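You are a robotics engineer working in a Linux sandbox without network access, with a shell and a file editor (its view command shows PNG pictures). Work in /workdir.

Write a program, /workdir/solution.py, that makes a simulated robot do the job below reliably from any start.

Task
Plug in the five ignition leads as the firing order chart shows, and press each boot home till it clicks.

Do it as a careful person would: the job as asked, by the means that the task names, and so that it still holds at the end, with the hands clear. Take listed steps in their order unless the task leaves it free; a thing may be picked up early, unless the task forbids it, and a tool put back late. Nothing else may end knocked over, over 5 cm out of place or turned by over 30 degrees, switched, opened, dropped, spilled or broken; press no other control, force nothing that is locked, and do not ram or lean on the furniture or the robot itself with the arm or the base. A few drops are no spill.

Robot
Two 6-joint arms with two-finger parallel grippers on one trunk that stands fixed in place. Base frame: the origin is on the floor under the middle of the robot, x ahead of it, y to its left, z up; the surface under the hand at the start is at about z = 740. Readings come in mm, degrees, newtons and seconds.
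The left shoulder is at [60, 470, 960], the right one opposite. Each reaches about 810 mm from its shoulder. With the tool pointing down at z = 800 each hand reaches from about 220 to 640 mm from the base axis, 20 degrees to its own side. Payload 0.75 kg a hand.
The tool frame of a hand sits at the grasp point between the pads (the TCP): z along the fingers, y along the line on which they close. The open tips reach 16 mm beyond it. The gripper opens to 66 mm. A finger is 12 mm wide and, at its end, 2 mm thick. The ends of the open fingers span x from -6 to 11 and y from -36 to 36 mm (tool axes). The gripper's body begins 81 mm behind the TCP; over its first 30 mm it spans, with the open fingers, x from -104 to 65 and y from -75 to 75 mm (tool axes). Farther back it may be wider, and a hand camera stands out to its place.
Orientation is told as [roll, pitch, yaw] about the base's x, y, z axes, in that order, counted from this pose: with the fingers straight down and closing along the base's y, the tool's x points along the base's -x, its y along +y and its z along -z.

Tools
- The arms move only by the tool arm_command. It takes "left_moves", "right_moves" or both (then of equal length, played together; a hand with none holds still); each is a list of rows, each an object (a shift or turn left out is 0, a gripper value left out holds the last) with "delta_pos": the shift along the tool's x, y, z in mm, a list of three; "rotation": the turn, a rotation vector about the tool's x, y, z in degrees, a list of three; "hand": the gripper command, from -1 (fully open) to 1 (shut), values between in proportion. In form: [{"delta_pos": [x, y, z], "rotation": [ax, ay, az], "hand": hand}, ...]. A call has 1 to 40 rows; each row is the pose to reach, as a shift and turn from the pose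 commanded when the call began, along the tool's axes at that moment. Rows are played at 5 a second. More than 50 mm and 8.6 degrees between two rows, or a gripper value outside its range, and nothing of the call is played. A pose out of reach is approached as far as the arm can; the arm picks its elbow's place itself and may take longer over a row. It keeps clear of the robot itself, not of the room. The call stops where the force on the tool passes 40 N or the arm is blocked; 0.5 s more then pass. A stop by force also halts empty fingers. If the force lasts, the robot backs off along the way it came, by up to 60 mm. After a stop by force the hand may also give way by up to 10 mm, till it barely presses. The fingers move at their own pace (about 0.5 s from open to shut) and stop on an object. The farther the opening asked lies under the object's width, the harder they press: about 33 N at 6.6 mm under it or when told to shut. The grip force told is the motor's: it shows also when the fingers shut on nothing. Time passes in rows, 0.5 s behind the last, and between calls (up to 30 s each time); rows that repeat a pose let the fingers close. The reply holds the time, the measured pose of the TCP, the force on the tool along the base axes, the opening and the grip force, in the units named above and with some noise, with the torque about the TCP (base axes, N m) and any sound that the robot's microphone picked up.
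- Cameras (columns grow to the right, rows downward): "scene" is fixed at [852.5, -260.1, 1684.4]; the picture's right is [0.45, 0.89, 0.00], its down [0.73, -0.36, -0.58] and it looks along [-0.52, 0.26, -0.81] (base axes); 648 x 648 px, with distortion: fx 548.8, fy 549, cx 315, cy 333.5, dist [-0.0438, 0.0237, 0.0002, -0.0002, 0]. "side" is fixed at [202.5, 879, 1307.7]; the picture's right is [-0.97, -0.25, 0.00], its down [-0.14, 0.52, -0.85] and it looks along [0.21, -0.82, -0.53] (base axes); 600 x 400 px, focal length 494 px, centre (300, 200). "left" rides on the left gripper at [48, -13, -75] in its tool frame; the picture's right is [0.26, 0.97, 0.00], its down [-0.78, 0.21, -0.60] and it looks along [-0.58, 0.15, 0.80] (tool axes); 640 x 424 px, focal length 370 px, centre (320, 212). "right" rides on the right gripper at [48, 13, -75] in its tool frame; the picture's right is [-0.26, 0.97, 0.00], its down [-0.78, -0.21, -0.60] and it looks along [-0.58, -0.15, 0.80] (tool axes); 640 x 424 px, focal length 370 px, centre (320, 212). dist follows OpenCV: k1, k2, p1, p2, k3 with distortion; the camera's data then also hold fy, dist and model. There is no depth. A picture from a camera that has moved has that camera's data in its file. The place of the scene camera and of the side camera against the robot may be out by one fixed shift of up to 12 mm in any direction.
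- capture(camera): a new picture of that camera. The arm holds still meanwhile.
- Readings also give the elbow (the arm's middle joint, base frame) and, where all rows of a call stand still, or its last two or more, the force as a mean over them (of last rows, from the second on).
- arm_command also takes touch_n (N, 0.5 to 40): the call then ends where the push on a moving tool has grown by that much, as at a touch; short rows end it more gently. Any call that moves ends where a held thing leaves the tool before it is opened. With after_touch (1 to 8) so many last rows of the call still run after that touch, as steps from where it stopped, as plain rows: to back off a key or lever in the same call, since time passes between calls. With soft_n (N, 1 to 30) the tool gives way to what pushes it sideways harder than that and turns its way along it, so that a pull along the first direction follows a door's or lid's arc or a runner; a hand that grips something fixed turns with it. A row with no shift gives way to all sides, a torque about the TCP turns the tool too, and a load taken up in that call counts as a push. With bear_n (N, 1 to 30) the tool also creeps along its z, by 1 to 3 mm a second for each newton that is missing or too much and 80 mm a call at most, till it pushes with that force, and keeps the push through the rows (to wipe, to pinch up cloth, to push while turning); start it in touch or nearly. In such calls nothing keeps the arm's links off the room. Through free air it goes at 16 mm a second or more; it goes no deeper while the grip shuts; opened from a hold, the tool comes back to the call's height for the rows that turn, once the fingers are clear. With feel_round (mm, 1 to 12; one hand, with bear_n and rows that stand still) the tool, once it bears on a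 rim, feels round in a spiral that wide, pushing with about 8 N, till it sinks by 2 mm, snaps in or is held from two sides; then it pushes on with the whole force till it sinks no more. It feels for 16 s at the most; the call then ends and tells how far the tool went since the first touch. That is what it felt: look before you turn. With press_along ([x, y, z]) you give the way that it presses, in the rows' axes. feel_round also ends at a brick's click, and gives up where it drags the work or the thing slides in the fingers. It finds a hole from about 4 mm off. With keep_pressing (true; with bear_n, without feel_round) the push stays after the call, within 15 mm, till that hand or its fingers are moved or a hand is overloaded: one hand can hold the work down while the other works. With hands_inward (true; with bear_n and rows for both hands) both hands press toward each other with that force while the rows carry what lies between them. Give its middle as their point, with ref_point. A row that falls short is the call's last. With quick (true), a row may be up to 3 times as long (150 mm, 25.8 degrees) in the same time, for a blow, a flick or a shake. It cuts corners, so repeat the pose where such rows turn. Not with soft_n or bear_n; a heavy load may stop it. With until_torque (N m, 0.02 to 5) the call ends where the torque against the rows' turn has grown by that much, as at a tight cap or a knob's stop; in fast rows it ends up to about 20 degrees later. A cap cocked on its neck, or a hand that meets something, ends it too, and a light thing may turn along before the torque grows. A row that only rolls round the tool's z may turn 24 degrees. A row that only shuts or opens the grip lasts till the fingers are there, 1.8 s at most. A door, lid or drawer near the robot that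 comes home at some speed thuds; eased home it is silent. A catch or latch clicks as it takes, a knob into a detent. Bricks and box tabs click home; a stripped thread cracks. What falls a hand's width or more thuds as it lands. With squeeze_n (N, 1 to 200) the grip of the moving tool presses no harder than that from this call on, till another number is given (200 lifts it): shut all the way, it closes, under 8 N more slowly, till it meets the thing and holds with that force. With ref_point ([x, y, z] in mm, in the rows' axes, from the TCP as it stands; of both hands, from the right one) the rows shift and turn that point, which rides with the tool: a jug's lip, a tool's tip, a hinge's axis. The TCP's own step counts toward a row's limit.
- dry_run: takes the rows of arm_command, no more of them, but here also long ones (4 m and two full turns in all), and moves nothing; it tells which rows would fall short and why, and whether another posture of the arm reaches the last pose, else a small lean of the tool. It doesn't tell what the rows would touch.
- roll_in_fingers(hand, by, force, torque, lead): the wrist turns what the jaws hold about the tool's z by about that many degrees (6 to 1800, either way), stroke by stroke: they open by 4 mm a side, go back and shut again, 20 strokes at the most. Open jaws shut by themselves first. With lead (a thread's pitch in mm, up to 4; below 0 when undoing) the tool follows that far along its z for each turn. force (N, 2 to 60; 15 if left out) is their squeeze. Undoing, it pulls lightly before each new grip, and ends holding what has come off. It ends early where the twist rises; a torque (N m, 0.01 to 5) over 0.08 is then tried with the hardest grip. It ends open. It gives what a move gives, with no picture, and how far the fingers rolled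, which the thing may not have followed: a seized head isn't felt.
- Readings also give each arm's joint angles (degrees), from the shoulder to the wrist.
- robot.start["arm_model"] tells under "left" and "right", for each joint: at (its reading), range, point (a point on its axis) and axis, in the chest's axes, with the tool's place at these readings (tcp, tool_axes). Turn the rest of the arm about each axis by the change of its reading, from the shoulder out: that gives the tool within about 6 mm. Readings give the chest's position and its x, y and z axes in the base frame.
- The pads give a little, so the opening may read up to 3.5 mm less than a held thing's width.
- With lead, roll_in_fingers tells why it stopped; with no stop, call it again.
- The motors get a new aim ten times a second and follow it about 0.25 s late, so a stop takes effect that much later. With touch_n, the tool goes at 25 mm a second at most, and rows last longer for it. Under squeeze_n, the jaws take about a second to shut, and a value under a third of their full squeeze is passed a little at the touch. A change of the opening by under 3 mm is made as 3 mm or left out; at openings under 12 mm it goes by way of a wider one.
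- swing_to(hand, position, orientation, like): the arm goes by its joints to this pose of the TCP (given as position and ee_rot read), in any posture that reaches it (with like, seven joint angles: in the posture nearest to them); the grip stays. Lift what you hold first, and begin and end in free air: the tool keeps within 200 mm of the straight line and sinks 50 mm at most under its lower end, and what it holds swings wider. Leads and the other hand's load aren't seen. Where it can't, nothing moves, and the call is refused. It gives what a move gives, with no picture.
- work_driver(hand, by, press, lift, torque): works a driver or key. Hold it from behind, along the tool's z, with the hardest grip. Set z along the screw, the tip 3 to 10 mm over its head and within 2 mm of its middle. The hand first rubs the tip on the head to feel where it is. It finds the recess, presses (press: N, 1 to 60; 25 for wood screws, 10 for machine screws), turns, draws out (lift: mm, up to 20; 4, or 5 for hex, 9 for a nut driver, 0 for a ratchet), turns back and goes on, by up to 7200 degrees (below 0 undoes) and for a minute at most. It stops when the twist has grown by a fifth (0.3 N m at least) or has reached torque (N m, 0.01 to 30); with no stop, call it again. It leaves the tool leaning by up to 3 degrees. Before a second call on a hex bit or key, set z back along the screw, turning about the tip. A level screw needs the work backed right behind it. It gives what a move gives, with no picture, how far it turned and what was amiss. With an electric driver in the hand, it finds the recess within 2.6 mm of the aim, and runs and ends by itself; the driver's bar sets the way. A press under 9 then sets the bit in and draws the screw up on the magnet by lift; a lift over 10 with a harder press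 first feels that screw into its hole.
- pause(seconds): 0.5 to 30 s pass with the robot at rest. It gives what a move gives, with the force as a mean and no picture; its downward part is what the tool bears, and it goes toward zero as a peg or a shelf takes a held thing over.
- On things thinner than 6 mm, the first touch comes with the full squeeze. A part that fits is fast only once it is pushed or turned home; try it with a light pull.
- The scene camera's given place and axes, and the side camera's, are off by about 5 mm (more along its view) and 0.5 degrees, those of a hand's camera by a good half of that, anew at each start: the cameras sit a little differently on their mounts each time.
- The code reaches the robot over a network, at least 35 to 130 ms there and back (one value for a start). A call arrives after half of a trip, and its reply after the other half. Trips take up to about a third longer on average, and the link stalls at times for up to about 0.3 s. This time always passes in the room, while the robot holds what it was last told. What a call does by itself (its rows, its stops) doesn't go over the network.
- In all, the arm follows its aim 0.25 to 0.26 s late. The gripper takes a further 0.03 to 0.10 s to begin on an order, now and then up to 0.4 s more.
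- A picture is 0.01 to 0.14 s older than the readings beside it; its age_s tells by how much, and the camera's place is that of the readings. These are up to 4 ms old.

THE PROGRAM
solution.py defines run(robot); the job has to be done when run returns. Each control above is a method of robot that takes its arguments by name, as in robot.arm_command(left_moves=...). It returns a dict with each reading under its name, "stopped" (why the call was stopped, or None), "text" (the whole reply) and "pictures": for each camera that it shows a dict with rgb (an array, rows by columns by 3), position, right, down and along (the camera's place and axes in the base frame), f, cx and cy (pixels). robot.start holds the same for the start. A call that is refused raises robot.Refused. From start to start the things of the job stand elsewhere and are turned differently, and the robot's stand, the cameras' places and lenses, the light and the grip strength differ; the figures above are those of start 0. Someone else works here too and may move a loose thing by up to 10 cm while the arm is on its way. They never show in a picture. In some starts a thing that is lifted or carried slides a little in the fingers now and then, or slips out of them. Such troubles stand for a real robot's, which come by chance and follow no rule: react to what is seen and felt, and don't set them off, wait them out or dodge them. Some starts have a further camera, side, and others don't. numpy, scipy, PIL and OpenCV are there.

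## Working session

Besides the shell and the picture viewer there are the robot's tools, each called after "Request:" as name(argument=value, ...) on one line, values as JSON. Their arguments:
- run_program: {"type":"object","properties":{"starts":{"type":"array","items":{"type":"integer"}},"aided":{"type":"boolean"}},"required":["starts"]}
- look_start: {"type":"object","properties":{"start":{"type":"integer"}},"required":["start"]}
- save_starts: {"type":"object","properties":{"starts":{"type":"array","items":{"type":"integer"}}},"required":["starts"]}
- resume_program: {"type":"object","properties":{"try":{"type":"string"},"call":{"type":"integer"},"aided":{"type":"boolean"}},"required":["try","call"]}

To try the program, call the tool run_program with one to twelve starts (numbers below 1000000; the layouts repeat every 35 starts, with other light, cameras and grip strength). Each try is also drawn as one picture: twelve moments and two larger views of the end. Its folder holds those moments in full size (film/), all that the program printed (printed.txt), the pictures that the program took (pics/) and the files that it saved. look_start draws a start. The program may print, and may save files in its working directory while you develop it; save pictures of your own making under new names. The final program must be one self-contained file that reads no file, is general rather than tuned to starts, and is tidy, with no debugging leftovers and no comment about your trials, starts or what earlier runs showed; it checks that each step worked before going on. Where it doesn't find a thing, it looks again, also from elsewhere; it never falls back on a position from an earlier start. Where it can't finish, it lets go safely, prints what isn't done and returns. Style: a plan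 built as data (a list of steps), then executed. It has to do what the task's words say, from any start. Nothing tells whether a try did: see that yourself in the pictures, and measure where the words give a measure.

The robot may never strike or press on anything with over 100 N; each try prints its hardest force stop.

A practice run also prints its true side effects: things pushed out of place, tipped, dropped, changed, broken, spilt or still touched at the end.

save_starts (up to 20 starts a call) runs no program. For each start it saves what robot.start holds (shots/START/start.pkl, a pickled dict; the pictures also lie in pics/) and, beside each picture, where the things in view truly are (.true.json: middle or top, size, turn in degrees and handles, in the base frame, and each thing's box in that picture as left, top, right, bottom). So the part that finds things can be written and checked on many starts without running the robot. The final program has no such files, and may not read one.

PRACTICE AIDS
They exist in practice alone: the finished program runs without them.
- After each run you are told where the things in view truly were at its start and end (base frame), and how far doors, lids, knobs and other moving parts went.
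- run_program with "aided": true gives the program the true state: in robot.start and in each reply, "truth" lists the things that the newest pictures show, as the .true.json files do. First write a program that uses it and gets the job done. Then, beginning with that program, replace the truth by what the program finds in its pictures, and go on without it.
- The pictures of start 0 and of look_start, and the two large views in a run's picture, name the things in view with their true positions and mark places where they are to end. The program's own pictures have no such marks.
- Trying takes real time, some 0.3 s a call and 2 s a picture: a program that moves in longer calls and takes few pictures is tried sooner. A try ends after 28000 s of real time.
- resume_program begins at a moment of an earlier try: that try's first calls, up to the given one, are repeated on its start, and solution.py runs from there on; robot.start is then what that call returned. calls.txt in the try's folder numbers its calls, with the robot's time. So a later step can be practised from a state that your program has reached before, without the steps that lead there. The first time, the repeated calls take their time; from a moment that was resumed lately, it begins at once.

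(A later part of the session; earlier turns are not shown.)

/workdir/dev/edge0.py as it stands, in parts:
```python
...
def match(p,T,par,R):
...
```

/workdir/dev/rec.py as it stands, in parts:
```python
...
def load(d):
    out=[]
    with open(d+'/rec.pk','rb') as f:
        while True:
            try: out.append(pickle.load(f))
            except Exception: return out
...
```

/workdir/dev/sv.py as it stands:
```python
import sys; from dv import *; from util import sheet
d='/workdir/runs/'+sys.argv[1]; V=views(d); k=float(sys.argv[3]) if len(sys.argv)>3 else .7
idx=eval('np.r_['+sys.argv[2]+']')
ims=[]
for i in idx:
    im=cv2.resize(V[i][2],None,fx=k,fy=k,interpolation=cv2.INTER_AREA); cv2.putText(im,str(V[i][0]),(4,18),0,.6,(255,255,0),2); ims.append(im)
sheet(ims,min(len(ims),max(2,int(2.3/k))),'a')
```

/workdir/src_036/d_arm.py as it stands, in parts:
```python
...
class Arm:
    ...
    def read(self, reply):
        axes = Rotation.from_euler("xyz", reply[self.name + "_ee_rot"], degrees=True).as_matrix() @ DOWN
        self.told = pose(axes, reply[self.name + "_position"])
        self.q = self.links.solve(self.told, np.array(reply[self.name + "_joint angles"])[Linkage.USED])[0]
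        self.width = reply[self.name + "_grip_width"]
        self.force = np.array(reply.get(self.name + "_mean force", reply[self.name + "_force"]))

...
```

```bash
cd /workdir/dev; cat rec.py; python3 - <<'E'
import rec
R=rec.load('/workdir/runs/036_start50')
for k in range(108,126):
    r=R[k]
    print(k,r[0],{a:b for a,b in r[2].items() if a in('time','right_position','right_ee_rot','right_force','right_torque','right_grip_width','heard','stopped','right_mean force')})
print(R[120][2].get('text'))
E
```

```text
"""Development wrapper: records replies, logs to a file, saves and restores state for resumed tries."""
import pickle, os, sys, time, numpy as np
np.set_printoptions(suppress=True,linewidth=220,precision=2)
class Rec:
    def __init__(s,robot):
        s._r=robot; s.start=robot.start; s.Refused=robot.Refused; s.n=0; s.f=open('rec.pk','wb'); s.last=robot.start; s.truth=robot.start.get('truth')
        pickle.dump(('start',{},{k:v for k,v in robot.start.items() if k!='pictures'}),s.f)
    def __getattr__(s,name):
        def call(**kw):
            s.n+=1
            r=getattr(s._r,name)(**kw); pickle.dump((name,kw,{k:v for k,v in r.items() if k not in('pictures','text')}),s.f); s.f.flush(); s.last=r
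            if r.get('truth') is not None: s.truth=r['truth']
            ex={k:v for k,v in r.items() if not k.startswith(('left_','right_','left joints','right joints','chest','text','pictures','time','truth','taken')) and v}
            ex={k:v for k,v in ex.items() if not k.startswith(('stopped in','stops so','all rows','dry'))}
            if ex and name!='dry_run': print(f'  [{s.n} {name}]',str(ex)[:230])
            return r
        return call
def tolog(): sys.stdout=open('log.txt','w',buffering=1)
def load(d):
    out=[]
    with open(d+'/rec.pk','rb') as f:
        while True:
            try: out.append(pickle.load(f))
            except Exception: return out
def save_state(arms,extra=None,name='state.pk'):
    pickle.dump(([dict(a.__dict__,robot=None) for a in arms],extra),open(name,'wb'))
def load_state(path,robot,cls):
    S=pickle.load(open(path,'rb'))
    D,extra=S if isinstance(S,tuple) else (S,None)
    arms=[]
    for d in D:
        a=cls.__new__(cls); a.trim=np.zeros((2,6)); a.__dict__.update(d); a.robot=robot; arms.append(a)
    return arms,extra
108 arm_command {'stopped': None, 'time': 193.9, 'right_position': [553.0, -109.9, 849.3], 'right_ee_rot': [0.6, -62.8, 58.0], 'right_force': [-5.0, -2.6, 6.8], 'right_mean force': [-4.26, -1.66, 6.28], 'right_torque': [-0.03, 0.0, -0.14], 'right_grip_width': 16.4}
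109 arm_command {'stopped': None, 'time': 195.1, 'right_position': [553.2, -109.6, 848.7], 'right_ee_rot': [0.2, -63.0, 58.5], 'right_force': [-4.8, -3.7, 9.2], 'right_mean force': [-5.18, -4.08, 9.34], 'right_torque': [-0.22, 0.24, -0.07], 'right_grip_width': 16.4}
110 arm_command {'stopped': None, 'time': 196.3, 'right_position': [553.1, -109.5, 848.1], 'right_ee_rot': [0.0, -63.1, 58.7], 'right_force': [-5.9, -3.0, 9.5], 'right_mean force': [-5.17, -3.67, 8.79], 'right_torque': [0.07, -0.01, 0.05], 'right_grip_width': 16.4}
111 arm_command {'stopped': None, 'time': 197.6, 'right_position': [553.5, -109.4, 846.4], 'right_ee_rot': [0.2, -63.3, 58.4], 'right_force': [-7.6, -5.6, 11.8], 'right_mean force': [-6.62, -4.65, 14.25], 'right_torque': [0.24, 0.07, 0.1], 'right_grip_width': 16.4}
112 arm_command {'stopped': None, 'time': 198.8, 'right_position': [553.5, -109.4, 846.4], 'right_ee_rot': [0.2, -63.2, 58.5], 'right_force': [-5.7, -4.6, 14.2], 'right_mean force': [-5.8, -3.77, 14.1], 'right_torque': [0.07, 0.18, 0.05], 'right_grip_width': 16.4}
113 arm_command {'stopped': None, 'time': 200.0, 'right_position': [553.2, -109.7, 839.4], 'right_ee_rot': [0.6, -62.9, 57.9], 'right_force': [1.5, 1.3, 10.1], 'right_mean force': [1.12, 1.67, 10.6], 'right_torque': [0.42, -0.24, 0.09], 'right_grip_width': 16.4}
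114 arm_command {'stopped': None, 'time': 201.2, 'right_position': [553.6, -109.6, 834.6], 'right_ee_rot': [1.1, -62.8, 57.2], 'right_force': [-5.9, -3.3, 16.9], 'right_mean force': [-4.21, -2.44, 15.9], 'right_torque': [-0.44, 0.81, 0.06], 'right_grip_width': 16.4}
115 arm_command {'stopped': None, 'time': 202.4, 'right_position': [554.0, -109.8, 834.1], 'right_ee_rot': [2.5, -63.1, 55.7], 'right_force': [-5.5, -4.6, 20.8], 'right_mean force': [-5.41, -4.08, 20.55], 'right_torque': [-0.54, 1.21, -0.17], 'right_grip_width': 16.4}
116 arm_command {'stopped': None, 'time': 203.7, 'right_position': [554.1, -110.2, 833.9], 'right_ee_rot': [3.1, -63.2, 54.9], 'right_force': [-7.0, -5.3, 24.5], 'right_mean force': [-6.8, -5.73, 24.93], 'right_torque': [-0.86, 1.67, 0.07], 'right_grip_width': 16.4}
117 arm_command {'stopped': None, 'time': 204.9, 'right_position': [554.2, -110.3, 833.7], 'right_ee_rot': [3.5, -63.3, 54.4], 'right_force': [-8.0, -6.2, 28.2], 'right_mean force': [-6.72, -5.25, 29.28], 'right_torque': [-0.46, 2.06, 0.43], 'right_grip_width': 16.4}
118 arm_command {'stopped': None, 'time': 206.1, 'right_position': [554.2, -110.4, 833.5], 'right_ee_rot': [3.7, -63.3, 54.2], 'right_force': [-8.2, -4.8, 30.8], 'right_mean force': [-7.71, -5.37, 31.13], 'right_torque': [-0.61, 1.82, 0.14], 'right_grip_width': 16.4}
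119 arm_command {'stopped': None, 'time': 207.3, 'right_position': [554.4, -110.4, 833.4], 'right_ee_rot': [3.9, -63.2, 53.9], 'right_force': [-8.0, -4.9, 34.6], 'right_mean force': [-7.33, -5.22, 34.12], 'right_torque': [-0.27, 1.92, 0.57], 'right_grip_width': 16.4}
120 arm_command {'stopped': 'stopped in row 3 (right hand): the force on the tool passed its limit at 40 N (the readings are from after the stop); the commanded pose is now the measured one', 'time': 208.5, 'right_position': [554.1, -110.1, 833.5], 'right_ee_rot': [4.3, -63.2, 53.6], 'right_force': [-5.2, -2.0, 2.4], 'right_mean force': [-4.65, -5.88, 38.18], 'right_torque': [-0.34, -0.02, -0.23], 'right_grip_width': 16.4}
121 arm_command {'stopped': 'stopped in row 3 (right hand): the force on the tool passed its limit at 40 N (the readings are from after the stop); the commanded pose is now the measured one', 'time': 209.7, 'right_position': [552.2, -110.9, 835.2], 'right_ee_rot': [5.1, -60.5, 52.4], 'right_force': [4.0, 3.3, -0.6], 'right_torque': [-0.44, 0.09, -0.18], 'right_grip_width': 16.4}
122 capture {'stopped': None}
123 arm_command {'stopped': 'stopped in row 3 (right hand): the force on the tool passed its limit at 41 N (the readings are from after the stop); the commanded pose is now the measured one', 'time': 211.6, 'right_position': [552.4, -120.5, 839.3], 'right_ee_rot': [6.4, -60.4, 50.4], 'right_force': [-7.2, -5.7, 4.5], 'right_torque': [0.14, 0.05, 0.08], 'right_grip_width': 0.0}
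124 arm_command {'stopped': None, 'time': 213.8, 'right_position': [555.8, -124.3, 838.5], 'right_ee_rot': [6.4, -60.3, 49.8], 'right_force': [3.0, 0.2, -0.1], 'right_mean force': [1.68, -0.43, 0.22], 'right_torque': [0.0, 0.07, -0.03], 'right_grip_width': 28.1}
125 arm_command {'stopped': None, 'time': 218.2, 'right_position': [326.4, -420.5, 1027.1], 'right_ee_rot': [0.4, -0.4, -0.1], 'right_force': [-2.1, 0.3, -0.7], 'right_torque': [-0.03, -0.1, -0.08], 'right_grip_width': 28.1}
None
```

```bash
cd /workdir/dev; python3 sv.py 036_start50 '20,23,24,25,26,27' .62; grep -h "pressed well" ../runs/03[3-6]*/log.txt | awk '{print}' | cut -c1-140 | tail -70
```

```text
pressed well 3 [0. 0. 0.] [ 0.12 -0.61 -39.83] [ -0.55 -0.27 -39.83] snap
pressed well 4 [0. 0. 0.] [ 1.46 -0.2 -0.86] [ 0.37 -1.43 -0.86] 
pressed well 4 [-0.84 -0.73 0. ] [ -0.54 -1.14 -39.72] [ -1.26 0.06 -39.72] snap
pressed well 1 [0. 0. 0.] [ -0.19 -0.55 -39.42] [ 0.48 -0.32 -39.42] snap
pressed well 3 [0. 0. 0.] [ -0.04 0.46 -40.51] [ 0.43 0.16 -40.51] snap
pressed well 4 [0. 0. 0.] [ -0.09 0.26 -40.72] [ 0.21 0.18 -40.72] snap
pressed well 3 [0. 0. 0.] [ -0.62 -1.73 -40.22] [ -1.81 -0.33 -40.22] snap
pressed well 1 [0. 0. 0.] [ 2.75 0.75 -0.52] [ 0.73 2.76 -0.52] 
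pressed well 1 [0. 0. 0.] [ 0.12 0.13 -40.9 ] [ -0.06 0.17 -40.9 ] snap
pressed well 3 [0. 0. 0.] [ 0.06 -0.36 -40.98] [ -0.34 -0.15 -40.98] snap
pressed well 4 [0. 0. 0.] [ 0.2 0.27 -40.82] [ 0.33 -0.08 -40.82] snap
pressed well 2 [0. 0. 0.] [ -0.76 0.19 -40.35] [ -0.09 -0.78 -40.35] snap
pressed well 1 [0. 0. 0.] [ -0.35 -0.7 -40.44] [ 0.52 -0.59 -40.44] snap
pressed well 3 [0. 0. 0.] [ 0.35 -0.53 -40.35] [ -0.42 -0.47 -40.35] snap
pressed well 4 [0. 0. 0.] [ 0.61 0.16 -40.47] [ 0.38 -0.5 -40.47] snap
pressed well 3 [0. 0. 0.] [ 1.44 1.21 -0.51] [ 1.77 -0.64 -0.51] 
pressed well 3 [-0.25 -0.43 0. ] [ -0.55 -0.64 -40.01] [ -0.83 0.16 -40.01] snap
pressed well 4 [0. 0. 0.] [ 1.86 1.09 -0.45] [ 2. -0.81 -0.45] 
pressed well 4 [-0.3 -0.4 0. ] [ 3.07 -0.89 -0.3 ] [ 1.16 -2.98 -0.3 ] 
pressed well 4 [-0.3 -0.4 0. ] [ 2.09 0.28 -0.59] [ 1.5 -1.49 -0.59] 
pressed well 4 [-0.3 -0.4 0. ] [ -0.48 -0.96 -40.46] [ -1.05 -0.2 -40.46] snap
pressed well 2 [0. 0. 0.] [ 1.56 -0.38 -1.65] [ 1.13 1.14 -1.65] 
pressed well 2 [-0.69 0.17 0. ] [ -0.52 1.49 -39.93] [ -1.55 0.32 -39.93] snap
pressed well 1 [0. 0. 0.] [ -0.85 0.02 -40.61] [ -0.44 -0.73 -40.61] snap
pressed well 3 [0. 0. 0.] [ 0.35 0.02 -40.89] [ 0.15 -0.31 -40.89] snap
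pressed well 4 [0. 0. 0.] [ 0.31 0.05 -40.98] [ 0.16 -0.27 -40.98] snap
pressed well 2 [0. 0. 0.] [ -0.13 0.71 -39.71] [ -0.69 -0.22 -39.71] snap
pressed well 1 [0. 0. 0.] [ 0.16 -0.35 -39.95] [ 0.39 -0.04 -39.95] snap
pressed well 3 [0. 0. 0.] [ 0.03 -0.08 -40.38] [ -0.07 -0.05 -40.38] snap
pressed well 4 [0. 0. 0.] [ 0.27 0.93 -40.39] [ 0.96 0.11 -40.39] snap
pressed well 2 [0. 0. 0.] [ 0.02 0.61 -40.3 ] [ -0.61 -0.06 -40.3 ] snap
pressed well 1 [0. 0. 0.] [ -0.15 -0.17 -40.26] [ 0.13 -0.19 -40.26] snap
pressed well 3 [0. 0. 0.] [ -0.16 -1.07 -40.24] [ -1.04 -0.33 -40.24] snap
pressed well 4 [0. 0. 0.] [ -0.58 -0.27 -40.12] [ -0.56 0.3 -40.12] snap
pressed well 2 [0. 0. 0.] [ -0.15 0.05 -40.31] [ -0.08 -0.13 -40.31] snap
pressed well 1 [0. 0. 0.] [ 0.67 1.29 -38.94] [ -0.78 1.22 -38.94] snap
pressed well 3 [0. 0. 0.] [ 0.31 0.26 -40.53] [ 0.36 -0.19 -40.53] snap
pressed well 4 [0. 0. 0.] [ 0.77 0.35 -40.63] [ 0.61 -0.58 -40.63] snap
pressed well 2 [0. 0. 0.] [ -0.38 -0.83 -39.94] [ 0.87 -0.26 -39.94] snap
pressed well 1 [0. 0. 0.] [ 0.31 -1.12 -40.3 ] [ 1.15 -0.14 -40.3 ] snap
pressed well 3 [0. 0. 0.] [ 0.08 -0.76 -39.58] [ -0.62 -0.45 -39.58] snap
pressed well 4 [0. 0. 0.] [ -0.18 -0.54 -40.38] [ -0.54 -0.19 -40.38] snap
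pressed well 2 [0. 0. 0.] [ -0.55 -0.74 -40.33] [ 0.57 -0.73 -40.33] snap
pressed well 1 [0. 0. 0.] [ -0.18 -1.13 -40.41] [ 0.89 -0.72 -40.41] snap
pressed well 2 [0. 0. 0.] [ -0.16 -0.49 -40.92] [ -0.51 0.03 -40.92] snap
pressed well 4 [0. 0. 0.] [ 2.53 0.56 -1.13] [ 1.99 -1.67 -1.13] 
pressed well 4 [0. 0. 0.] [ -1.06 -0.29 -40.03] [ -0.87 0.66 -40.03] snap
pressed well 3 [0. 0. 0.] [ 0.77 0.83 -0.82] [ 0.88 0.73 -0.82] 
pressed well 3 [-0.93 -0.63 0. ] [ -0.24 1.05 -40.45] [ -0.1 1.07 -40.45] snap
pressed well 1 [0. 0. 0.] [ 0.66 0.01 -39.91] [ 0.24 0.61 -39.91] snap
pressed well 2 [0. 0. 0.] [ -0.03 -0.99 -40.18] [ -0.96 -0.23 -40.18] snap
pressed well 4 [0. 0. 0.] [ -0.16 -0.73 -41.17] [ -0.68 -0.31 -41.17] snap
pressed well 3 [0. 0. 0.] [ 2.01 0.41 -0.84] [ 2.05 0.14 -0.84] 
pressed well 3 [-0.5 -0.07 0. ] [ 1.8 0.81 -0.77] [ 1.89 0.57 -0.77] 
pressed well 3 [-0.5 -0.07 0. ] [ -0.67 0.78 -40.9 ] [ -0.56 0.86 -40.9 ] snap
pressed well 1 [0. 0. 0.] [ 0.37 0. -40.66] [ 0.14 0.34 -40.66] snap
pressed well 3 [0. 0. 0.] [ -0.31 0.27 -41.17] [ 0.1 0.39 -41.17] snap
pressed well 4 [0. 0. 0.] [ 0.8 0.69 -41.19] [ 1. -0.35 -41.19] snap
pressed well 2 [0. 0. 0.] [ -0.39 0.86 -40.04] [ -0.86 -0.39 -40.04] snap
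pressed well 1 [0. 0. 0.] [ -0.25 0.04 -41.24] [ -0.14 -0.22 -41.24] snap
pressed well 4 [0. 0. 0.] [ 2.08 1.07 -1.25] [ 2.12 -1. -1.25] 
pressed well 4 [0. 0. 0.] [ -0.77 -0.3 -40.79] [ -0.7 0.43 -40.79] snap
pressed well 3 [0. 0. 0.] [ -0.31 -0.27 -39.58] [ -0.34 0.23 -39.58] snap
pressed well 4 [0. 0. 0.] [ -0.08 0.22 -40.81] [ 0.17 0.16 -40.81] snap
pressed well 2 [0. 0. 0.] [ 0.32 0.55 -39.58] [ -0.59 0.25 -39.58] snap
pressed well 1 [0. 0. 0.] [ 0.16 -0.32 -39.72] [ 0.36 0.03 -39.72] snap
pressed well 3 [0. 0. 0.] [ 0.04 -0.88 -39.99] [ -0.84 -0.26 -39.99] snap
pressed well 4 [0. 0. 0.] [ -0.28 -0.9 -40.47] [ -0.94 -0.09 -40.47] snap
pressed well 2 [0. 0. 0.] [ -0.06 0.35 -40.05] [ -0.34 -0.11 -40.05] snap
pressed well 1 [0. 0. 0.] [ 0.68 -0.1 -40.52] [ 0.27 0.63 -40.52] snap
```

```bash
cd /workdir; cat runs/036_start50/printed.txt | tail -30 | cut -c1-400; sed -n 140,230p runs/036_start50/log.txt | cut -c1-220
```

```text
== red lead 3 fetch call 153 t=282 cpu=32
route ['right'] 1 0 51.51
v29@155 survey right 40 [(0.29, 0.68, [ -35.61, -282.78, 11.62])]
route ['right'] 1 0 51.48
route ['left'] 1 0 87.23
v30@158 survey left 14 [(0.73, 0.81, [-51.93, 199.83, 8.29])]
route ['left'] 1 0 87.16
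route ['right'] 1 0 38.51
v31@161 survey right 40 []
route ['left'] 1 0 96.15
v32@163 refind [ 2.17 -0.14 -0. -0.12 0.45 -0.02] [1.0]
v33@165 refind [-0.25 -0.04 -0. -0.26 0.29 0.03] [0.96]
grasp Grasp(angle=np.int64(67), roll=0, bite=7.5, opening=34.0)
width 14.4
== red lead 3 join call 168 t=308 cpu=33
route ['left'] 1 0 502.61
route ['left'] 1 62 129.42
route ['left'] 1 1 73.23
route ['right'] 1 0 124.42
v34@174 hang [(0.85, [-91.93, 60.01, 134.04], [-0.46, -0.48, -0.75])]
hang offset [ 82.3 49.47 -303.78]
sides -55 [(0.99, 95, 53), (0.99, 84, 53), (0.97, 73, 53)]
route ['left'] 1 0 22.74
route ['right'] 1 39 55.94
v35@178 hang [(0.59, [-119.93, 10.63, 133.04], [-0.44, -0.51, -0.74])]
route ['right'] 1 39 86.81
v36@180 hang [(1.0, [-120.3 , 10.19, 133.62], [-0.45, -0.49, -0.74])]
sides -55 [(0.75, 107, 53), (0.7, 98, 53), (0.58, 98, 60)]
hang offset [ 84.25 49. -303.89]
route ['right'] 1 62 69.03
v37@182 refind [ 0.31 -0.2 -0. 0.18 0.45 -0.6 ] [1.0]
v38@185 refind [-0.13 -0.12 -0. 0.02 1.02 -0.15] [0.94]
v39@188 refind [-1.38 -0.28 -0. 0.01 1.47 -0.41] [0.75]
width 17.6
== red lead 3 approach call 189 t=352 cpu=40
v40@190 hold left [-0.84 0.12 0. -0.15 -0.22 -0.16] 0.59 [58, 16, 23, 18, 22, 24] 14.4
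ways tower 3 [(-30.5, 0, 0.76), (-26.5, 0, 0.72), (-18.5, 0, 0.72)] 67.84 7.01 -19.20
v41@191 hold right [-1.87 0.02 -0. -0.23 2.17 0.85] 0.72 [82, 80, 34, 42, 40, 61] 17.6
ways well 3 [(64.0, 0, 0.79), (68.0, 0, 0.72), (76.0, 0, 0.72)] 54.86 10.68 -20.18
route ['left', 'right'] 1 0 133.80
== red lead 3 plug call 192 t=357 cpu=41
v42@196 hold left [-0.22 -0.31 -0. -0.07 -0.19 0.02] 0.6 [59, 23, 37, 25, 21, 24] 14.4
engine [-0.02 0.13 0.1 -0.37 -0.08 -0.49] 60 0.45 [ 0.48 -0.04 0.13]
 push 1 [ 0.07 -1.01 -0.09] [-1.89 1.83 3.57]
 push 1 [ 0.73 -0.11 -2.72] [-2.41 3.32 4.46]
 push 1 [ 0.77 -0.24 -3.86] [-3.88 4.76 6.18]
 push 5 [ 0.86 -0.49 -4.45] [-4.16 5.2 7.03]
 push 9 [ 0.93 -0.55 -5.31] [-4.02 1.82 8.69]
 push 13 [ 0.74 -0.27 -7.97] [-0.57 2.52 7.32]
 push 13 [ 0.68 -0.26 -8.73] [-1.69 1.96 10.08]
 push 17 [ 0.98 -0.37 -10.17] [-3.26 1.96 14.12]
  [208 arm_command] {'heard': 'snap'}
 push 21 [ 1.01 -0.12 -14.75] [-0.87 1.6 14.21]
pressed tower 3 [0. 0. 0.] [ 1.01 -0.12 -14.75] [ 0.98 0.28 -14.75] snap
route ['left'] 1 0 155.19
== red lead 3 plug call 212 t=386 cpu=41
v43@219 hold right [-4.44 0.52 0.07 0.15 1.05 -0.12] 0.68 [75, 42, 32, 75, 44, 41] 17.2
red lead 3: the boot has slid in the right hand
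== the hands clear_hands call 220 t=396 cpu=41
== red lead 3 approach call 220 t=396 cpu=41
v44@221 hold right [ 0.52 0.13 -0. -0.03 0.15 -0.13] 0.76 [83, 46, 36, 54, 33, 29] 17.2
ways well 3 [(60.0, 0, 0.55), (64.0, 0, 0.16)] 58.78 10.84 -19.60
route ['right'] 1 0 25.30
== red lead 3 plug call 222 t=399 cpu=41
v45@229 hold right [17.08 0.26 0.04 0.19 -6.41 -3.65] 0.4 [42, 45, 47, 49, 45, 49] 16.4
red lead 3: the boot has slid in the right hand
== the hands clear_hands call 230 t=409 cpu=42
== red lead 3 approach call 230 t=409 cpu=42
v46@231 hold right [-16.65 -0.48 0.07 0.38 -11.01 5.71] 0.41 [49, 27, 39, 37, 55, 47] 16.4
ways well 3 [] 58.34 -7.65 -18.36
route ['right'] 3 19 131.85
let go [-120.98 -143.96 86.13]
route ['right'] 1 0 104.94
red lead 3: the boot sat badly in the right hand
== the hands clear_hands call 235 t=421 cpu=42
== red lead 3 unplug call 235 t=421 cpu=42
route ['left'] 1 0 146.17
width 14.4
  [247 arm_command] {'heard': 'pop'}
route ['left'] 1 62 523.36
== red lead 3 join call 249 t=446 cpu=43
route ['left'] 1 0 70.77
route ['right'] 1 0 112.14
v47@253 hang [(0.5, [-133.67, 98.34, 279.44], [ 0.43, 0.33, -0.84])]
hang offset [ 27.62 37.73 -158.92]
sides -55 [(-0.18, 144, 60), (-0.18, 135, 60)]
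sides -30 [(-0.73, 160, 60)]
sides -80 [(-0.11, 119, 60), (-0.44, 110, 60)]
sides -5 [(0.24, 75, 53), (0.18, 63, 53), (-0.04, 87, 53)]
sides -105 [(-0.2, 94, 60)]
sides 20 []
```

View /workdir/v/a.png

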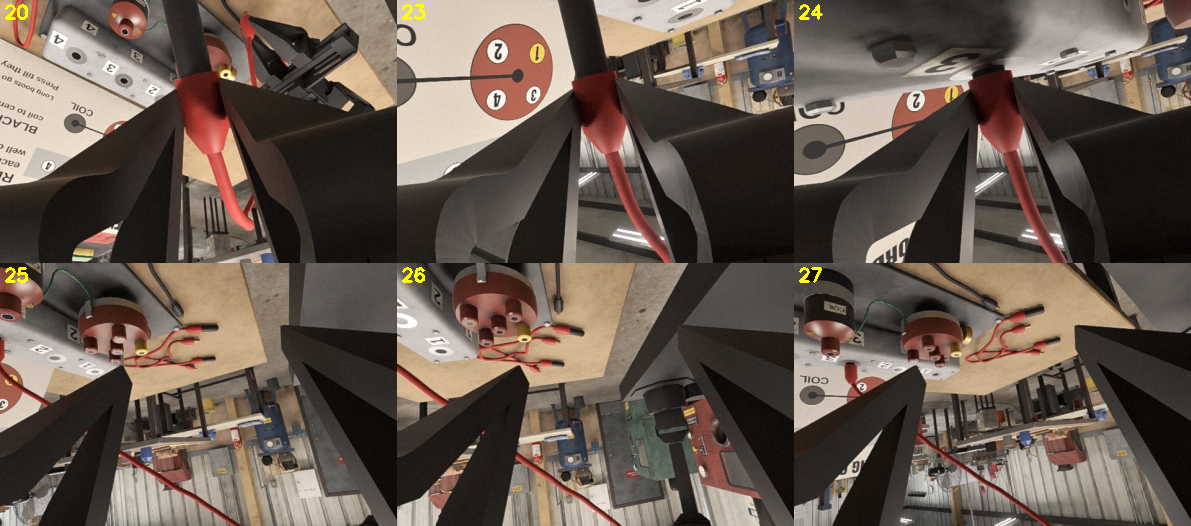

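View /workdir/runs/036_start50/film.png

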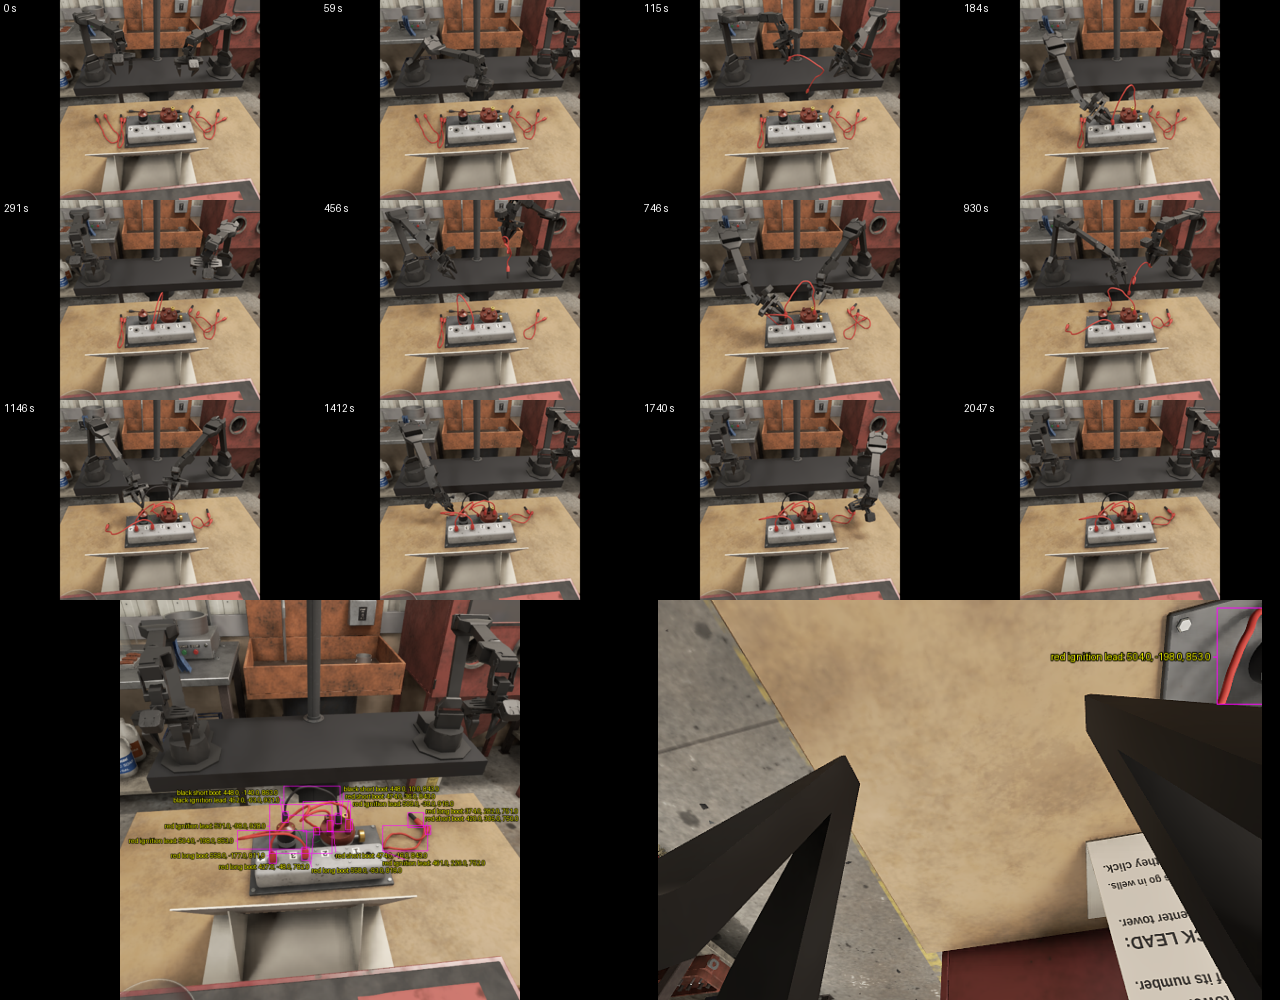

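```bash
cd /workdir; sed -n 230,470p runs/036_start50/log.txt | grep -v "^route\|^sides\|push" | cut -c1-200
```

```text
v48@257 hang [(0.91, [-129.37, 30.67, 134.21], [ 0.25, 0.3 , -0.92])]
v49@259 hang [(0.98, [-129.81, 31.46, 133.67], [ 0.25, 0.32, -0.91])]
hang offset [ 16.8 54.91 -163.13]
red lead 3: the hanging boot does not come handy
== the hands clear_hands call 259 t=0 cpu=52
== red lead 3 join call 260 t=481 cpu=52
v50@267 hang [(0.88, [-123.16, 118.7 , 258.84], [ 0.39, -0.01, -0.92])]
hang offset [ 17.53 58.5 -182.44]
v51@270 hang [(0.3, [-125.46, 117.3 , 261.45], [-0.18, -0.71, -0.68])]
v52@272 hang [(1.0, [-122.24, 116.78, 260.25], [ 0.39, -0.04, -0.92])]
v53@274 hang [(0.63, [-124.17, 115.66, 258.82], [ 0.38, -0.1 , -0.92])]
hang offset [ 16.29 59.61 -183.14]
red lead 3: the hanging boot does not come handy
== the hands clear_hands call 274 t=0 cpu=62
== red lead 3 join call 275 t=528 cpu=63
v54@281 hang [(0.85, [-122.88, 112.11, 272.51], [ 0.41, 0.1 , -0.91])]
hang offset [ 20.54 54.02 -166.4 ]
v55@284 hang [(0.88, [-124.79, 111.02, 274.15], [ 0.42, 0.08, -0.9 ])]
v56@286 hang [(1.0, [-122.1 , 111.16, 274.06], [ 0.41, 0.07, -0.91])]
hang offset [ 19.89 55.26 -165.77]
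red lead 3: the hanging boot does not come handy
== the hands clear_hands call 286 t=0 cpu=74
== red lead 3 join call 287 t=572 cpu=74
let go [-50.48 269.89 30.11]
red lead 3: the lead has to be picked up anew
== the hands clear_hands call 292 t=586 cpu=74
== red lead 3 fetch call 292 t=586 cpu=74
v57@294 survey right 40 [(0.29, 0.67, [ -35.74, -282.87, 11.79])]
v58@297 survey left 14 [(0.17, 0.32, [-57.61, 272.05, 8.14])]
v59@300 survey right 40 []
v60@302 survey left 14 [(0.24, 0.44, [ 12.19, 351.65, 7.16]), (0.21, 0.39, [-57.81, 270.61, 8.66])]
v61@305 survey right 40 []
v62@308 survey left 14 [(0.23, 0.42, [ 12.36, 350.71, 7.93])]
v63@310 survey right 40 [(0.31, 0.81, [ -35. , -283.35, 11.44])]
v64@312 refind [ 1.22 0.46 -0. -0.31 2.54 -0.65] [0.68, 0.63]
v65@318 refind [-0.33 0.05 -0. -0.1 -0.16 -0.22] [0.67, 0.62]
grasp Grasp(angle=np.int64(52), roll=-12, bite=7.5, opening=24.0)
width 16.4
== red lead 3 join call 326 t=642 cpu=76
v66@332 hang [(0.67, [-86.57, -32.06, 111.42], [-0.13, -0.28, -0.95])]
hang offset [ 103.16 -33.08 -234.02]
v67@336 hang [(0.6, [-117.93, -23.17, 121.54], [ 0.14, -0.26, -0.95])]
v68@338 hang [(0.71, [-124.51, -17.26, 119.33], [ 0.12, -0.22, -0.97])]
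v69@340 hang [(0.98, [-117.15, -21.32, 121.57], [ 0.15, -0.27, -0.95])]
hang offset [ 122.32 -34.08 -240.21]
v70@344 hang [(0.97, [-136.76, -36.45, 121.29], [-0.22, -0.22, -0.95])]
v71@346 hang [(0.71, [-136.06, -33.92, 122.66], [-0.21, -0.24, -0.95])]
hang offset [ 102.22 -33.98 -252.77]
v72@348 refind [ 0.94 -0. -0. -0.24 0.19 -0.29] [0.98]
v73@350 refind [ 0.12 0.05 -0. 0.13 0.02 0.44] [0.87]
v74@352 refind [-0.79 0.16 -0. 0.18 0.44 -0.01] [0.75]
width 15.2
== red lead 3 approach call 353 t=714 cpu=93
v75@354 hold right [-17.16 -0.03 0. -0.32 1.04 -1.26] 0.73 [57, 84, 43, 46, 48, 44] 16.4
ways well 3 [(60.0, 20, 0.49), (64.0, 20, 0.18)] 69.15 4.52 -15.31
v76@355 hold left [-1.45 -0.79 0. -0.28 -0.17 0.88] 0.61 [59, 12, 32, 32, 30, 44] 15.2
ways tower 3 [(-6.5, 0, 0.89), (7.5, 0, 0.89), (-22.5, 0, 0.89)] 63.44 8.39 -20.17
== red lead 3 plug call 356 t=724 cpu=97
v77@360 hold left [ 0.7 0.78 -0.05 0.1 -0.01 0.45] 0.64 [62, 61, 61, 31, 63, 34] 15.2
engine [-0.06 0.25 0.09 -0.79 -0.13 -0.52] 74 0.45 [0.56 0.17 0.02]
  [370 arm_command] {'heard': 'snap'}
pressed tower 3 [0. 0. 0.] [ 0.74 -0.59 -14.61] [ 0.92 -0.26 -14.61] snap
== red lead 3 plug call 374 t=750 cpu=97
v78@381 hold right [-35.34 -0.77 0.28 0.19 2.32 -3.1 ] 0.48 [36, 30, 58, 40, 30, 26] 16.4
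red lead 3: the boot has slid in the right hand
== the hands clear_hands call 382 t=761 cpu=97
== the hands let_go call 382 t=761 cpu=97
let go [-121.52 -143.88 42.27]
  [386 arm_command] {'heard': 'thud, thud'}
== red lead 4 fetch call 386 t=773 cpu=98
v79@388 survey right 40 []
v80@391 survey left 14 [(0.19, 0.34, [-58.09, 272.53, 7.88])]
v81@393 survey left 14 [(0.23, 0.42, [ 12.45, 351.41, 7.05]), (0.2, 0.36, [-57.23, 270.53, 8.66])]
v82@395 survey left 14 [(0.29, 0.54, [ 12.38, 351.29, 7.85])]
v83@397 survey right 40 []
v84@400 survey left 14 []
v85@403 survey right 40 []
v86@406 refind [-6.25 1.23 0. 0.24 3.42 0.91] [0.65, 0.38]
v87@411 refind [-1.86 0.12 -0. -0.04 0.66 -0.45] [0.67, 0.46]
grasp Grasp(angle=np.int64(60), roll=0, bite=7.5, opening=22.0)
  [418 arm_command] {'stopped': 'stopped in row 3 (left hand): the held thing left the tool; the commanded pose is now the measured one'}
red lead 4: the left arm was stopped: stopped in row 3 (left hand): the held thing left the tool; the commanded pose is now the measured one
== the hands clear_hands call 418 t=832 cpu=100
== red lead 4 fetch call 422 t=841 cpu=100
v88@424 survey left 14 []
v89@426 survey left 14 [(0.4, 0.6, [ 10.72, 354.92, 7.33]), (0.16, 0.3, [ -5.53, 267.76, 10.46])]
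v90@428 survey left 14 [(0.4, 0.67, [ 10.51, 354.1 , 8.11])]
v91@430 survey left 14 [(0.1, 0.44, [ 11.3 , 355.61, 6.81])]
v92@433 survey right 40 [(0, 0.35, [ -59.18, -115.79, 10.01])]
v93@436 survey left 14 [(0, 0.6, [ 8.23, -362.92, 8.07])]
v94@438 refind [-3.77 0.18 0. 0.21 3.66 0.38] [0.99]
v95@443 refind [-0.11 0.03 -0. 0.06 0.26 -0.14] [0.96]
grasp Grasp(angle=np.int64(60), roll=0, bite=7.5, opening=34.0)
width 14.4
```

```bash
cd /workdir; grep -h "^ways well" runs/036*/log.txt | cut -c1-140; grep -B3 -h "has slid" runs/036_start{37,44,45,48,49,51,55}/log.txt | grep -v route | cut -c1-160
```

```text
ways well 3 [(60.0, 0, 0.78), (64.0, 0, 0.78), (68.0, 0, 0.78)] 50.39 6.85 -19.44
ways well 4 [(82.5, 0, 0.63), (68.5, 0, 0.63), (60.5, 0, 0.63)] 59.84 6.90 -19.01
ways well 2 [(-83.0, 20, 0.37), (-79.0, 20, 0.36), (-75.0, 20, 0.35)] 67.31 6.79 -17.61
ways well 2 [(-59.0, 0, 0.09)] 72.33 3.32 -17.66
ways well 1 [(-60.0, 0, 0.89), (-64.0, 0, 0.89), (-68.0, 0, 0.89)] 52.11 6.96 -21.10
ways well 1 [(-60.0, 0, 0.89), (-64.0, 0, 0.89), (-68.0, 0, 0.89)] 52.25 6.91 -21.12
ways well 3 [(67.5, 0, 0.83), (71.5, 0, 0.83), (75.5, 0, 0.83)] 51.06 7.78 -19.91
ways well 4 [(67.5, 0, 0.89), (71.5, 0, 0.89), (63.5, 0, 0.89)] 54.83 10.23 -20.16
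ways well 2 [(-101.5, 0, 0.67), (-105.5, 0, 0.67), (-113.5, 0, 0.67)] 51.89 6.62 -18.52
ways well 1 [(-90.0, 0, 0.8), (-76.0, 0, 0.8), (-68.0, 0, 0.8)] 61.41 10.82 -19.62
ways well 3 [(71.0, 0, 0.79), (75.0, 0, 0.79), (79.0, 0, 0.79)] 51.41 7.82 -19.51
ways well 4 [(97.5, 0, 0.58), (83.5, 0, 0.58), (75.5, 0, 0.58)] 54.59 8.82 -18.19
ways well 2 [(-113.5, 0, 0.81), (-105.5, 0, 0.81), (-101.5, 0, 0.8)] 49.74 7.21 -19.57
ways well 1 [(-105.0, 0, 0.83), (-91.0, 0, 0.83), (-83.0, 0, 0.83)] 55.25 9.80 -20.14
ways well 3 [(64.0, 0, 0.68), (68.0, 0, 0.64), (76.0, 0, 0.64)] 54.36 8.18 -18.63
ways well 4 [(82.5, 0, 0.87), (68.5, 0, 0.87), (60.5, 0, 0.87)] 54.58 9.78 -20.47
ways well 4 [(82.5, 0, 0.84), (68.5, 0, 0.84), (60.5, 0, 0.84)] 61.98 9.27 -20.13
ways well 2 [(-75.0, 0, 0.7), (-79.0, 0, 0.58), (-83.0, 0, 0.43)] 53.92 9.57 -19.75
ways well 1 [(-76.0, 0, 0.89), (-60.0, 0, 0.89), (-64.0, 0, 0.89)] 53.99 10.45 -19.44
ways well 3 [(75.5, 0, 0.82), (83.5, 0, 0.82), (71.5, 0, 0.82)] 50.10 7.13 -19.68
ways well 4 [(97.5, 0, 0.77), (83.5, 0, 0.77), (75.5, 0, 0.77)] 52.49 9.06 -19.49
ways well 2 [(-101.5, 0, 0.66), (-105.5, 0, 0.66), (-113.5, 0, 0.66)] 54.34 9.74 -18.81
ways well 1 [(-67.5, 0, 0.89), (-71.5, 0, 0.89), (-75.5, 0, 0.89)] 48.32 6.71 -20.41
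ways well 1 [(-97.5, 0, 0.83), (-83.5, 0, 0.83), (-75.5, 0, 0.83)] 52.60 6.59 -20.16
ways well 3 [(60.0, 0, 0.74), (64.0, 0, 0.74), (68.0, 0, 0.74)] 50.63 7.63 -18.98
ways well 4 [(56.5, 0, 0.71), (60.5, 0, 0.71), (52.5, 0, 0.71)] 50.95 6.30 -18.81
ways well 2 [(-79.0, 0, 0.69), (-75.0, 0, 0.68), (-83.0, 0, 0.57)] 51.51 7.79 -19.24
ways well 1 [(-60.0, 0, 0.84), (-64.0, 0, 0.84), (-68.0, 0, 0.83)] 51.22 5.99 -19.94
ways well 2 [(67.0, 0, 0.7), (71.0, 0, 0.7), (75.0, 0, 0.7)] 51.96 5.98 -18.88
ways well 4 [(52.5, 0, 0.89), (56.5, 0, 0.89), (48.5, 0, 0.89)] 51.66 9.82 -19.31
ways well 3 [(-0.5, 0, 0.29), (3.5, 0, 0.18), (7.5, 0, 0.17)] 54.92 10.98 -19.06
ways well 1 [(-63.5, 0, 0.79), (-67.5, 0, 0.79), (-71.5, 0, 0.79)] 54.62 7.47 -19.83
ways well 2 [(67.0, 0, 0.71), (71.0, 0, 0.71), (75.0, 0, 0.71)] 50.42 7.99 -18.81
ways well 4 [(82.5, 0, 0.68), (68.5, 0, 0.68), (60.5, 0, 0.68)] 56.07 6.94 -19.07
ways well 3 [(-0.5, 0, 0.6), (3.5, 0, 0.56), (7.5, 0, 0.51)] 52.60 10.99 -20.27
ways well 1 [(-83.5, 0, 0.59), (-75.5, 0, 0.59), (-71.5, 0, 0.59)] 69.37 7.60 -19.36
ways well 3 [(63.5, 0, 0.64), (71.5, 0, 0.47), (67.5, 0, 0.47)] 55.25 6.86 -18.61
ways well 4 [(76.0, 0, 0.63), (90.0, 0, 0.63), (68.0, 0, 0.63)] 51.11 6.97 -17.98
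ways well 2 [(-98.0, 0, 0.27), (-94.0, 0, 0.27), (-90.0, 0, 0.26)] 56.62 6.90 -19.17
ways well 1 [(-97.5, 0, 0.63), (-83.5, 0, 0.63), (-75.5, 0, 0.63)] 56.52 6.09 -18.63
ways well 1 [(-97.5, 0, 0.54), (-83.5, 0, 0.54), (-75.5, 0, 0.54)] 60.73 5.99 -18.19
ways well 3 [(60.0, 0, 0.45), (64.0, 0, 0.28)] 60.85 6.06 -17.69
ways well 3 [(60.0, 0, 0.51), (64.0, 0, 0.44)] 58.78 4.42 -18.37
ways well 3 [(64.0, 0, 0.79), (68.0, 0, 0.72), (76.0, 0, 0.72)] 54.86 10.68 -20.18
ways well 3 [(60.0, 0, 0.55), (64.0, 0, 0.16)] 58.78 10.84 -19.60
ways well 3 [] 58.34 -7.65 -18.36
ways well 3 [(60.0, 20, 0.49), (64.0, 20, 0.18)] 69.15 4.52 -15.31
ways well 4 [(68.5, 0, 0.88), (82.5, 0, 0.88), (60.5, 0, 0.88)] 52.24 10.58 -18.30
ways well 3 [(67.0, 0, 0.71), (71.0, 0, 0.71), (75.0, 0, 0.71)] 49.31 6.74 -18.72
ways well 4 [(97.5, 0, 0.66), (83.5, 0, 0.66), (75.5, 0, 0.66)] 55.79 8.95 -18.85
ways well 2 [(-113.5, 0, 0.78), (-105.5, 0, 0.78), (-101.5, 0, 0.78)] 53.84 10.46 -19.30
ways well 1 [(-97.5, 0, 0.68), (-83.5, 0, 0.68), (-75.5, 0, 0.68)] 64.73 6.23 -19.82
ways well 3 [(71.0, 0, 0.73), (75.0, 0, 0.73), (79.0, 0, 0.73)] 50.87 6.92 -19.17
ways well 4 [(97.5, 0, 0.8), (83.5, 0, 0.8), (75.5, 0, 0.8)] 54.66 8.48 -19.98
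ways well 2 [(-101.5, 0, 0.76), (-105.5, 0, 0.76), (-113.5, 0, 0.76)] 50.64 6.51 -19.30
ways well 2 [(-101.5, 0, 0.78), (-105.5, 0, 0.78), (-113.5, 0, 0.78)] 51.13 6.55 -19.40
ways well 1 [(-105.0, 0, 0.8), (-91.0, 0, 0.8), (-83.0, 0, 0.8)] 55.87 8.61 -19.74
ways well 1 [(-105.0, 0, 0.7), (-91.0, 0, 0.7), (-83.0, 0, 0.7)] 65.27 9.25 -19.51
== red lead 2 plug call 407 t=662 cpu=63
v70@412 hold left [-4.96 0.11 -0.01 -0.08 -2.03 1.15] 0.75 [90, 89, 74, 75, 65, 90] 16.4
red lead 2: the boot has slid in the left hand
--
== red lead 1 plug call 490 t=799 cpu=80
v86@495 hold right [-4.99 0.43 -0. -0.11 2.73 0.76] 0.63 [60, 27, 25, 29, 25, 35] 14.8
red lead 1: the boot has slid in the right hand
--
== red lead 4 plug call 187 t=332 cpu=39
v38@191 hold right [-7.54 -0.47 0.01 -0.17 1.7 0.43] 0.79 [87, 35, 59, 43, 38, 41] 16.3
red lead 4: the boot has slid in the right hand
--
== black lead plug call 260 t=450 cpu=50
v52@264 hold right [-7.47 -0.39 0.01 -0.11 1.73 0.49] 0.65 [61, 28, 36, 18, 30, 38] 14.4
black lead: the boot has slid in the right hand
--
== red lead 1 plug call 544 t=1039 cpu=131
v110@547 hold left [-4.25 0.35 -0. 0.07 0.94 0.37] 0.77 [86, 31, 36, 33, 34, 86] 16.4
red lead 1: the boot has slid in the left hand
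--
== black lead plug call 410 t=697 cpu=66
v70@413 hold left [-5.11 -0.32 0. -0.06 0.85 0.48] 0.56 [56, 38, 56, 24, 31, 38] 14.8
black lead: the boot has slid in the left hand
--
== red lead 1 plug call 440 t=792 cpu=81
v81@444 hold left [-4.24 -0.14 -0.01 0.03 0.98 0.28] 0.78 [90, 67, 45, 86, 62, 90] 16.3
red lead 1: the boot has slid in the left hand
--
== black lead plug call 279 t=485 cpu=51
v54@286 hold left [-9.85 1.17 -0.16 -0.27 -1.76 0.36] 0.67 [49, 28, 63, 62, 32, 54] 14.5
black lead: the boot has slid in the left hand
--
== red lead 2 plug call 445 t=837 cpu=99
v92@448 hold right [-6.28 0.09 -0. -0.04 1.56 0.51] 0.56 [49, 36, 26, 27, 35, 35] 14.6
red lead 2: the boot has slid in the right hand
--
== red lead 1 plug call 560 t=1037 cpu=122
v110@563 hold left [-9.25 0.83 -0.02 0.3 3.26 0.7 ] 0.8 [94, 53, 35, 40, 41, 86] 16.3
red lead 1: the boot has slid in the left hand
```

```bash
cd /workdir; sed -n 830,962p runs/036_start50/log.txt | grep -v "^route\|^sides\|push" | cut -c1-200; grep -n "'pop'" runs/03*/log.txt runs/02*/log.txt | cut -c1-100 | wc -l; python3 - <<'E'
import glob,re,collections
C={'tower':collections.Counter(),'well':collections.Counter(),'coil':collections.Counter(),'centre':collections.Counter()}
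for f in sorted(glob.glob('/workdir/runs/0[23]*/log.txt')):
    L=open(f).read().split('\n'); step=''
    for k,l in enumerate(L):
        if l.startswith('=='): step=l
        if "'pop'" in l and 'unplug' not in step: print(f,k,l,step)
        if l.startswith('pressed') and 'snap' in l and '/03' in f:
            m=re.match(r' *push (\d+)',L[k-1])
            if m: C[l.split()[1]][int(m.group(1))]+=1
        if l.startswith('width') and 'plug' in step and 'unplug' not in step: print('regrip',f,k)
for k,v in C.items(): print(k,sorted(v.items()))
E
```

```text
== the hands clear_hands call 854 t=0 cpu=175
== the hands let_go call 855 t=1728 cpu=175
let go [-51.69 278.3 22.23]
== red lead 1 fetch call 860 t=1743 cpu=176
v174@862 survey left 40 [(1.0, 0.82, [-62.18, 279.67, 10. ])]
v175@864 refind [-1.04 0.22 -0. 0.49 1.47 -0.84] [0.75]
v176@871 refind [-0.41 -0.3 -0. 0.24 -0.15 0.18] [0.76]
grasp Grasp(angle=np.int64(49), roll=0, bite=7.5, opening=34.0)
width 16.4
== red lead 1 join call 879 t=1772 cpu=176
v177@885 hang []
v178@887 hang []
v179@889 hang []
v180@891 hang []
red lead 1: the hanging boot is not to be seen
== the hands clear_hands call 891 t=0 cpu=180
== red lead 1 join call 892 t=1805 cpu=180
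v181@900 hang []
v182@902 hang []
v183@904 hang []
v184@906 hang []
red lead 1: the hanging boot is not to be seen
== the hands clear_hands call 906 t=0 cpu=183
== red lead 1 join call 907 t=1847 cpu=183
v185@913 hang []
v186@915 hang []
v187@917 hang []
v188@919 hang []
red lead 1: the hanging boot is not to be seen
== the hands clear_hands call 919 t=0 cpu=186
== red lead 1 join call 920 t=1883 cpu=186
let go [-47.45 275.41 27.21]
red lead 1: the lead has to be picked up anew
== the hands clear_hands call 925 t=1900 cpu=187
== red lead 1 fetch call 925 t=1900 cpu=187
v189@927 survey left 40 [(1.0, 0.82, [-57.28, 276.06, 12.01])]
v190@929 refind [-0.02 0.01 -0. 0.38 2.35 -1.01] [0.77]
v191@931 refind [-0.42 -0.07 -0. 0.06 -0.16 0.09] [0.76]
grasp Grasp(angle=np.int64(49), roll=0, bite=7.5, opening=34.0)
width 16.8
== red lead 1 join call 937 t=1918 cpu=187
v192@943 hang []
v193@945 hang []
v194@947 hang []
v195@949 hang []
red lead 1: the hanging boot is not to be seen
== the hands clear_hands call 949 t=0 cpu=191
== red lead 1 join call 950 t=1952 cpu=191
v196@958 hang []
v197@960 hang []
v198@962 hang []
v199@964 hang []
red lead 1: the hanging boot is not to be seen
== the hands clear_hands call 964 t=0 cpu=194
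== red lead 1 join call 965 t=1994 cpu=194
v200@971 hang []
v201@973 hang []
v202@975 hang []
v203@977 hang []
red lead 1: the hanging boot is not to be seen
== the hands clear_hands call 977 t=0 cpu=198
== red lead 1 join call 978 t=2031 cpu=198
let go [-52. 271.79 26.78]
red lead 1: the lead has to be picked up anew
capped: time
6
/workdir/runs/025_start0/log.txt 8   [11 arm_command] {'heard': 'pop'} 
/workdir/runs/034_start43/log.txt 695   [1220 arm_command] {'stopped': 'stopped in row 3 (left hand): the force on the tool passed its limit at 50 N (the readings are from after the stop); the commanded pose is now the measured one', 'heard': 'pop'} == the hands clear_hands call 1219 t=2076 cpu=399
regrip /workdir/runs/035_start51/log.txt 1131
tower [(17, 4), (21, 87), (25, 17), (29, 1)]
well [(17, 4), (21, 66), (25, 26), (29, 3), (33, 6)]
coil [(17, 3), (21, 19), (25, 3)]
centre [(17, 3), (21, 19), (25, 2)]
```

```bash
cd /workdir/dev; python3 sv.py 036_start50 '30,34,47,48,52,56,58,60,62' .62
```

```text
(no output)
```

View /workdir/v/a.png

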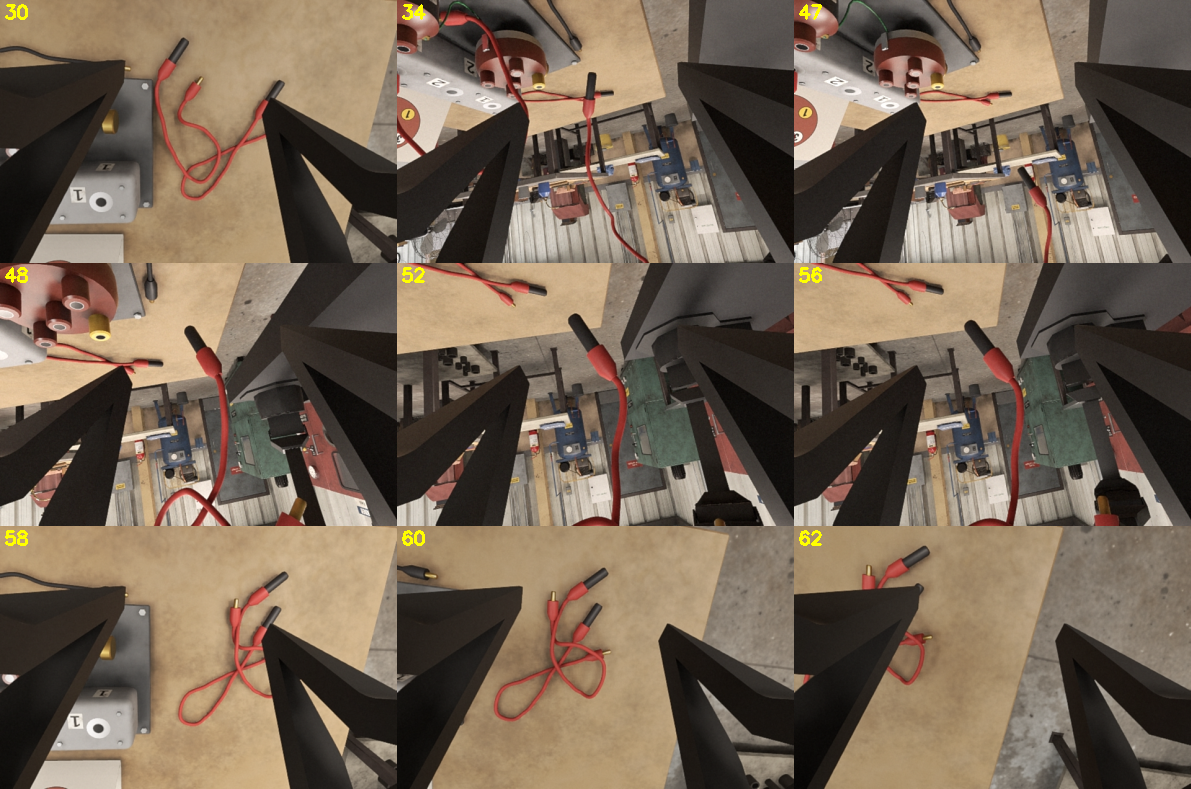

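```bash
cd /workdir/dev; python3 sv.py 036_start50 '174,175,176,177,178,179,180,181,182,184,185,188' .62
```

```text
(no output)
```

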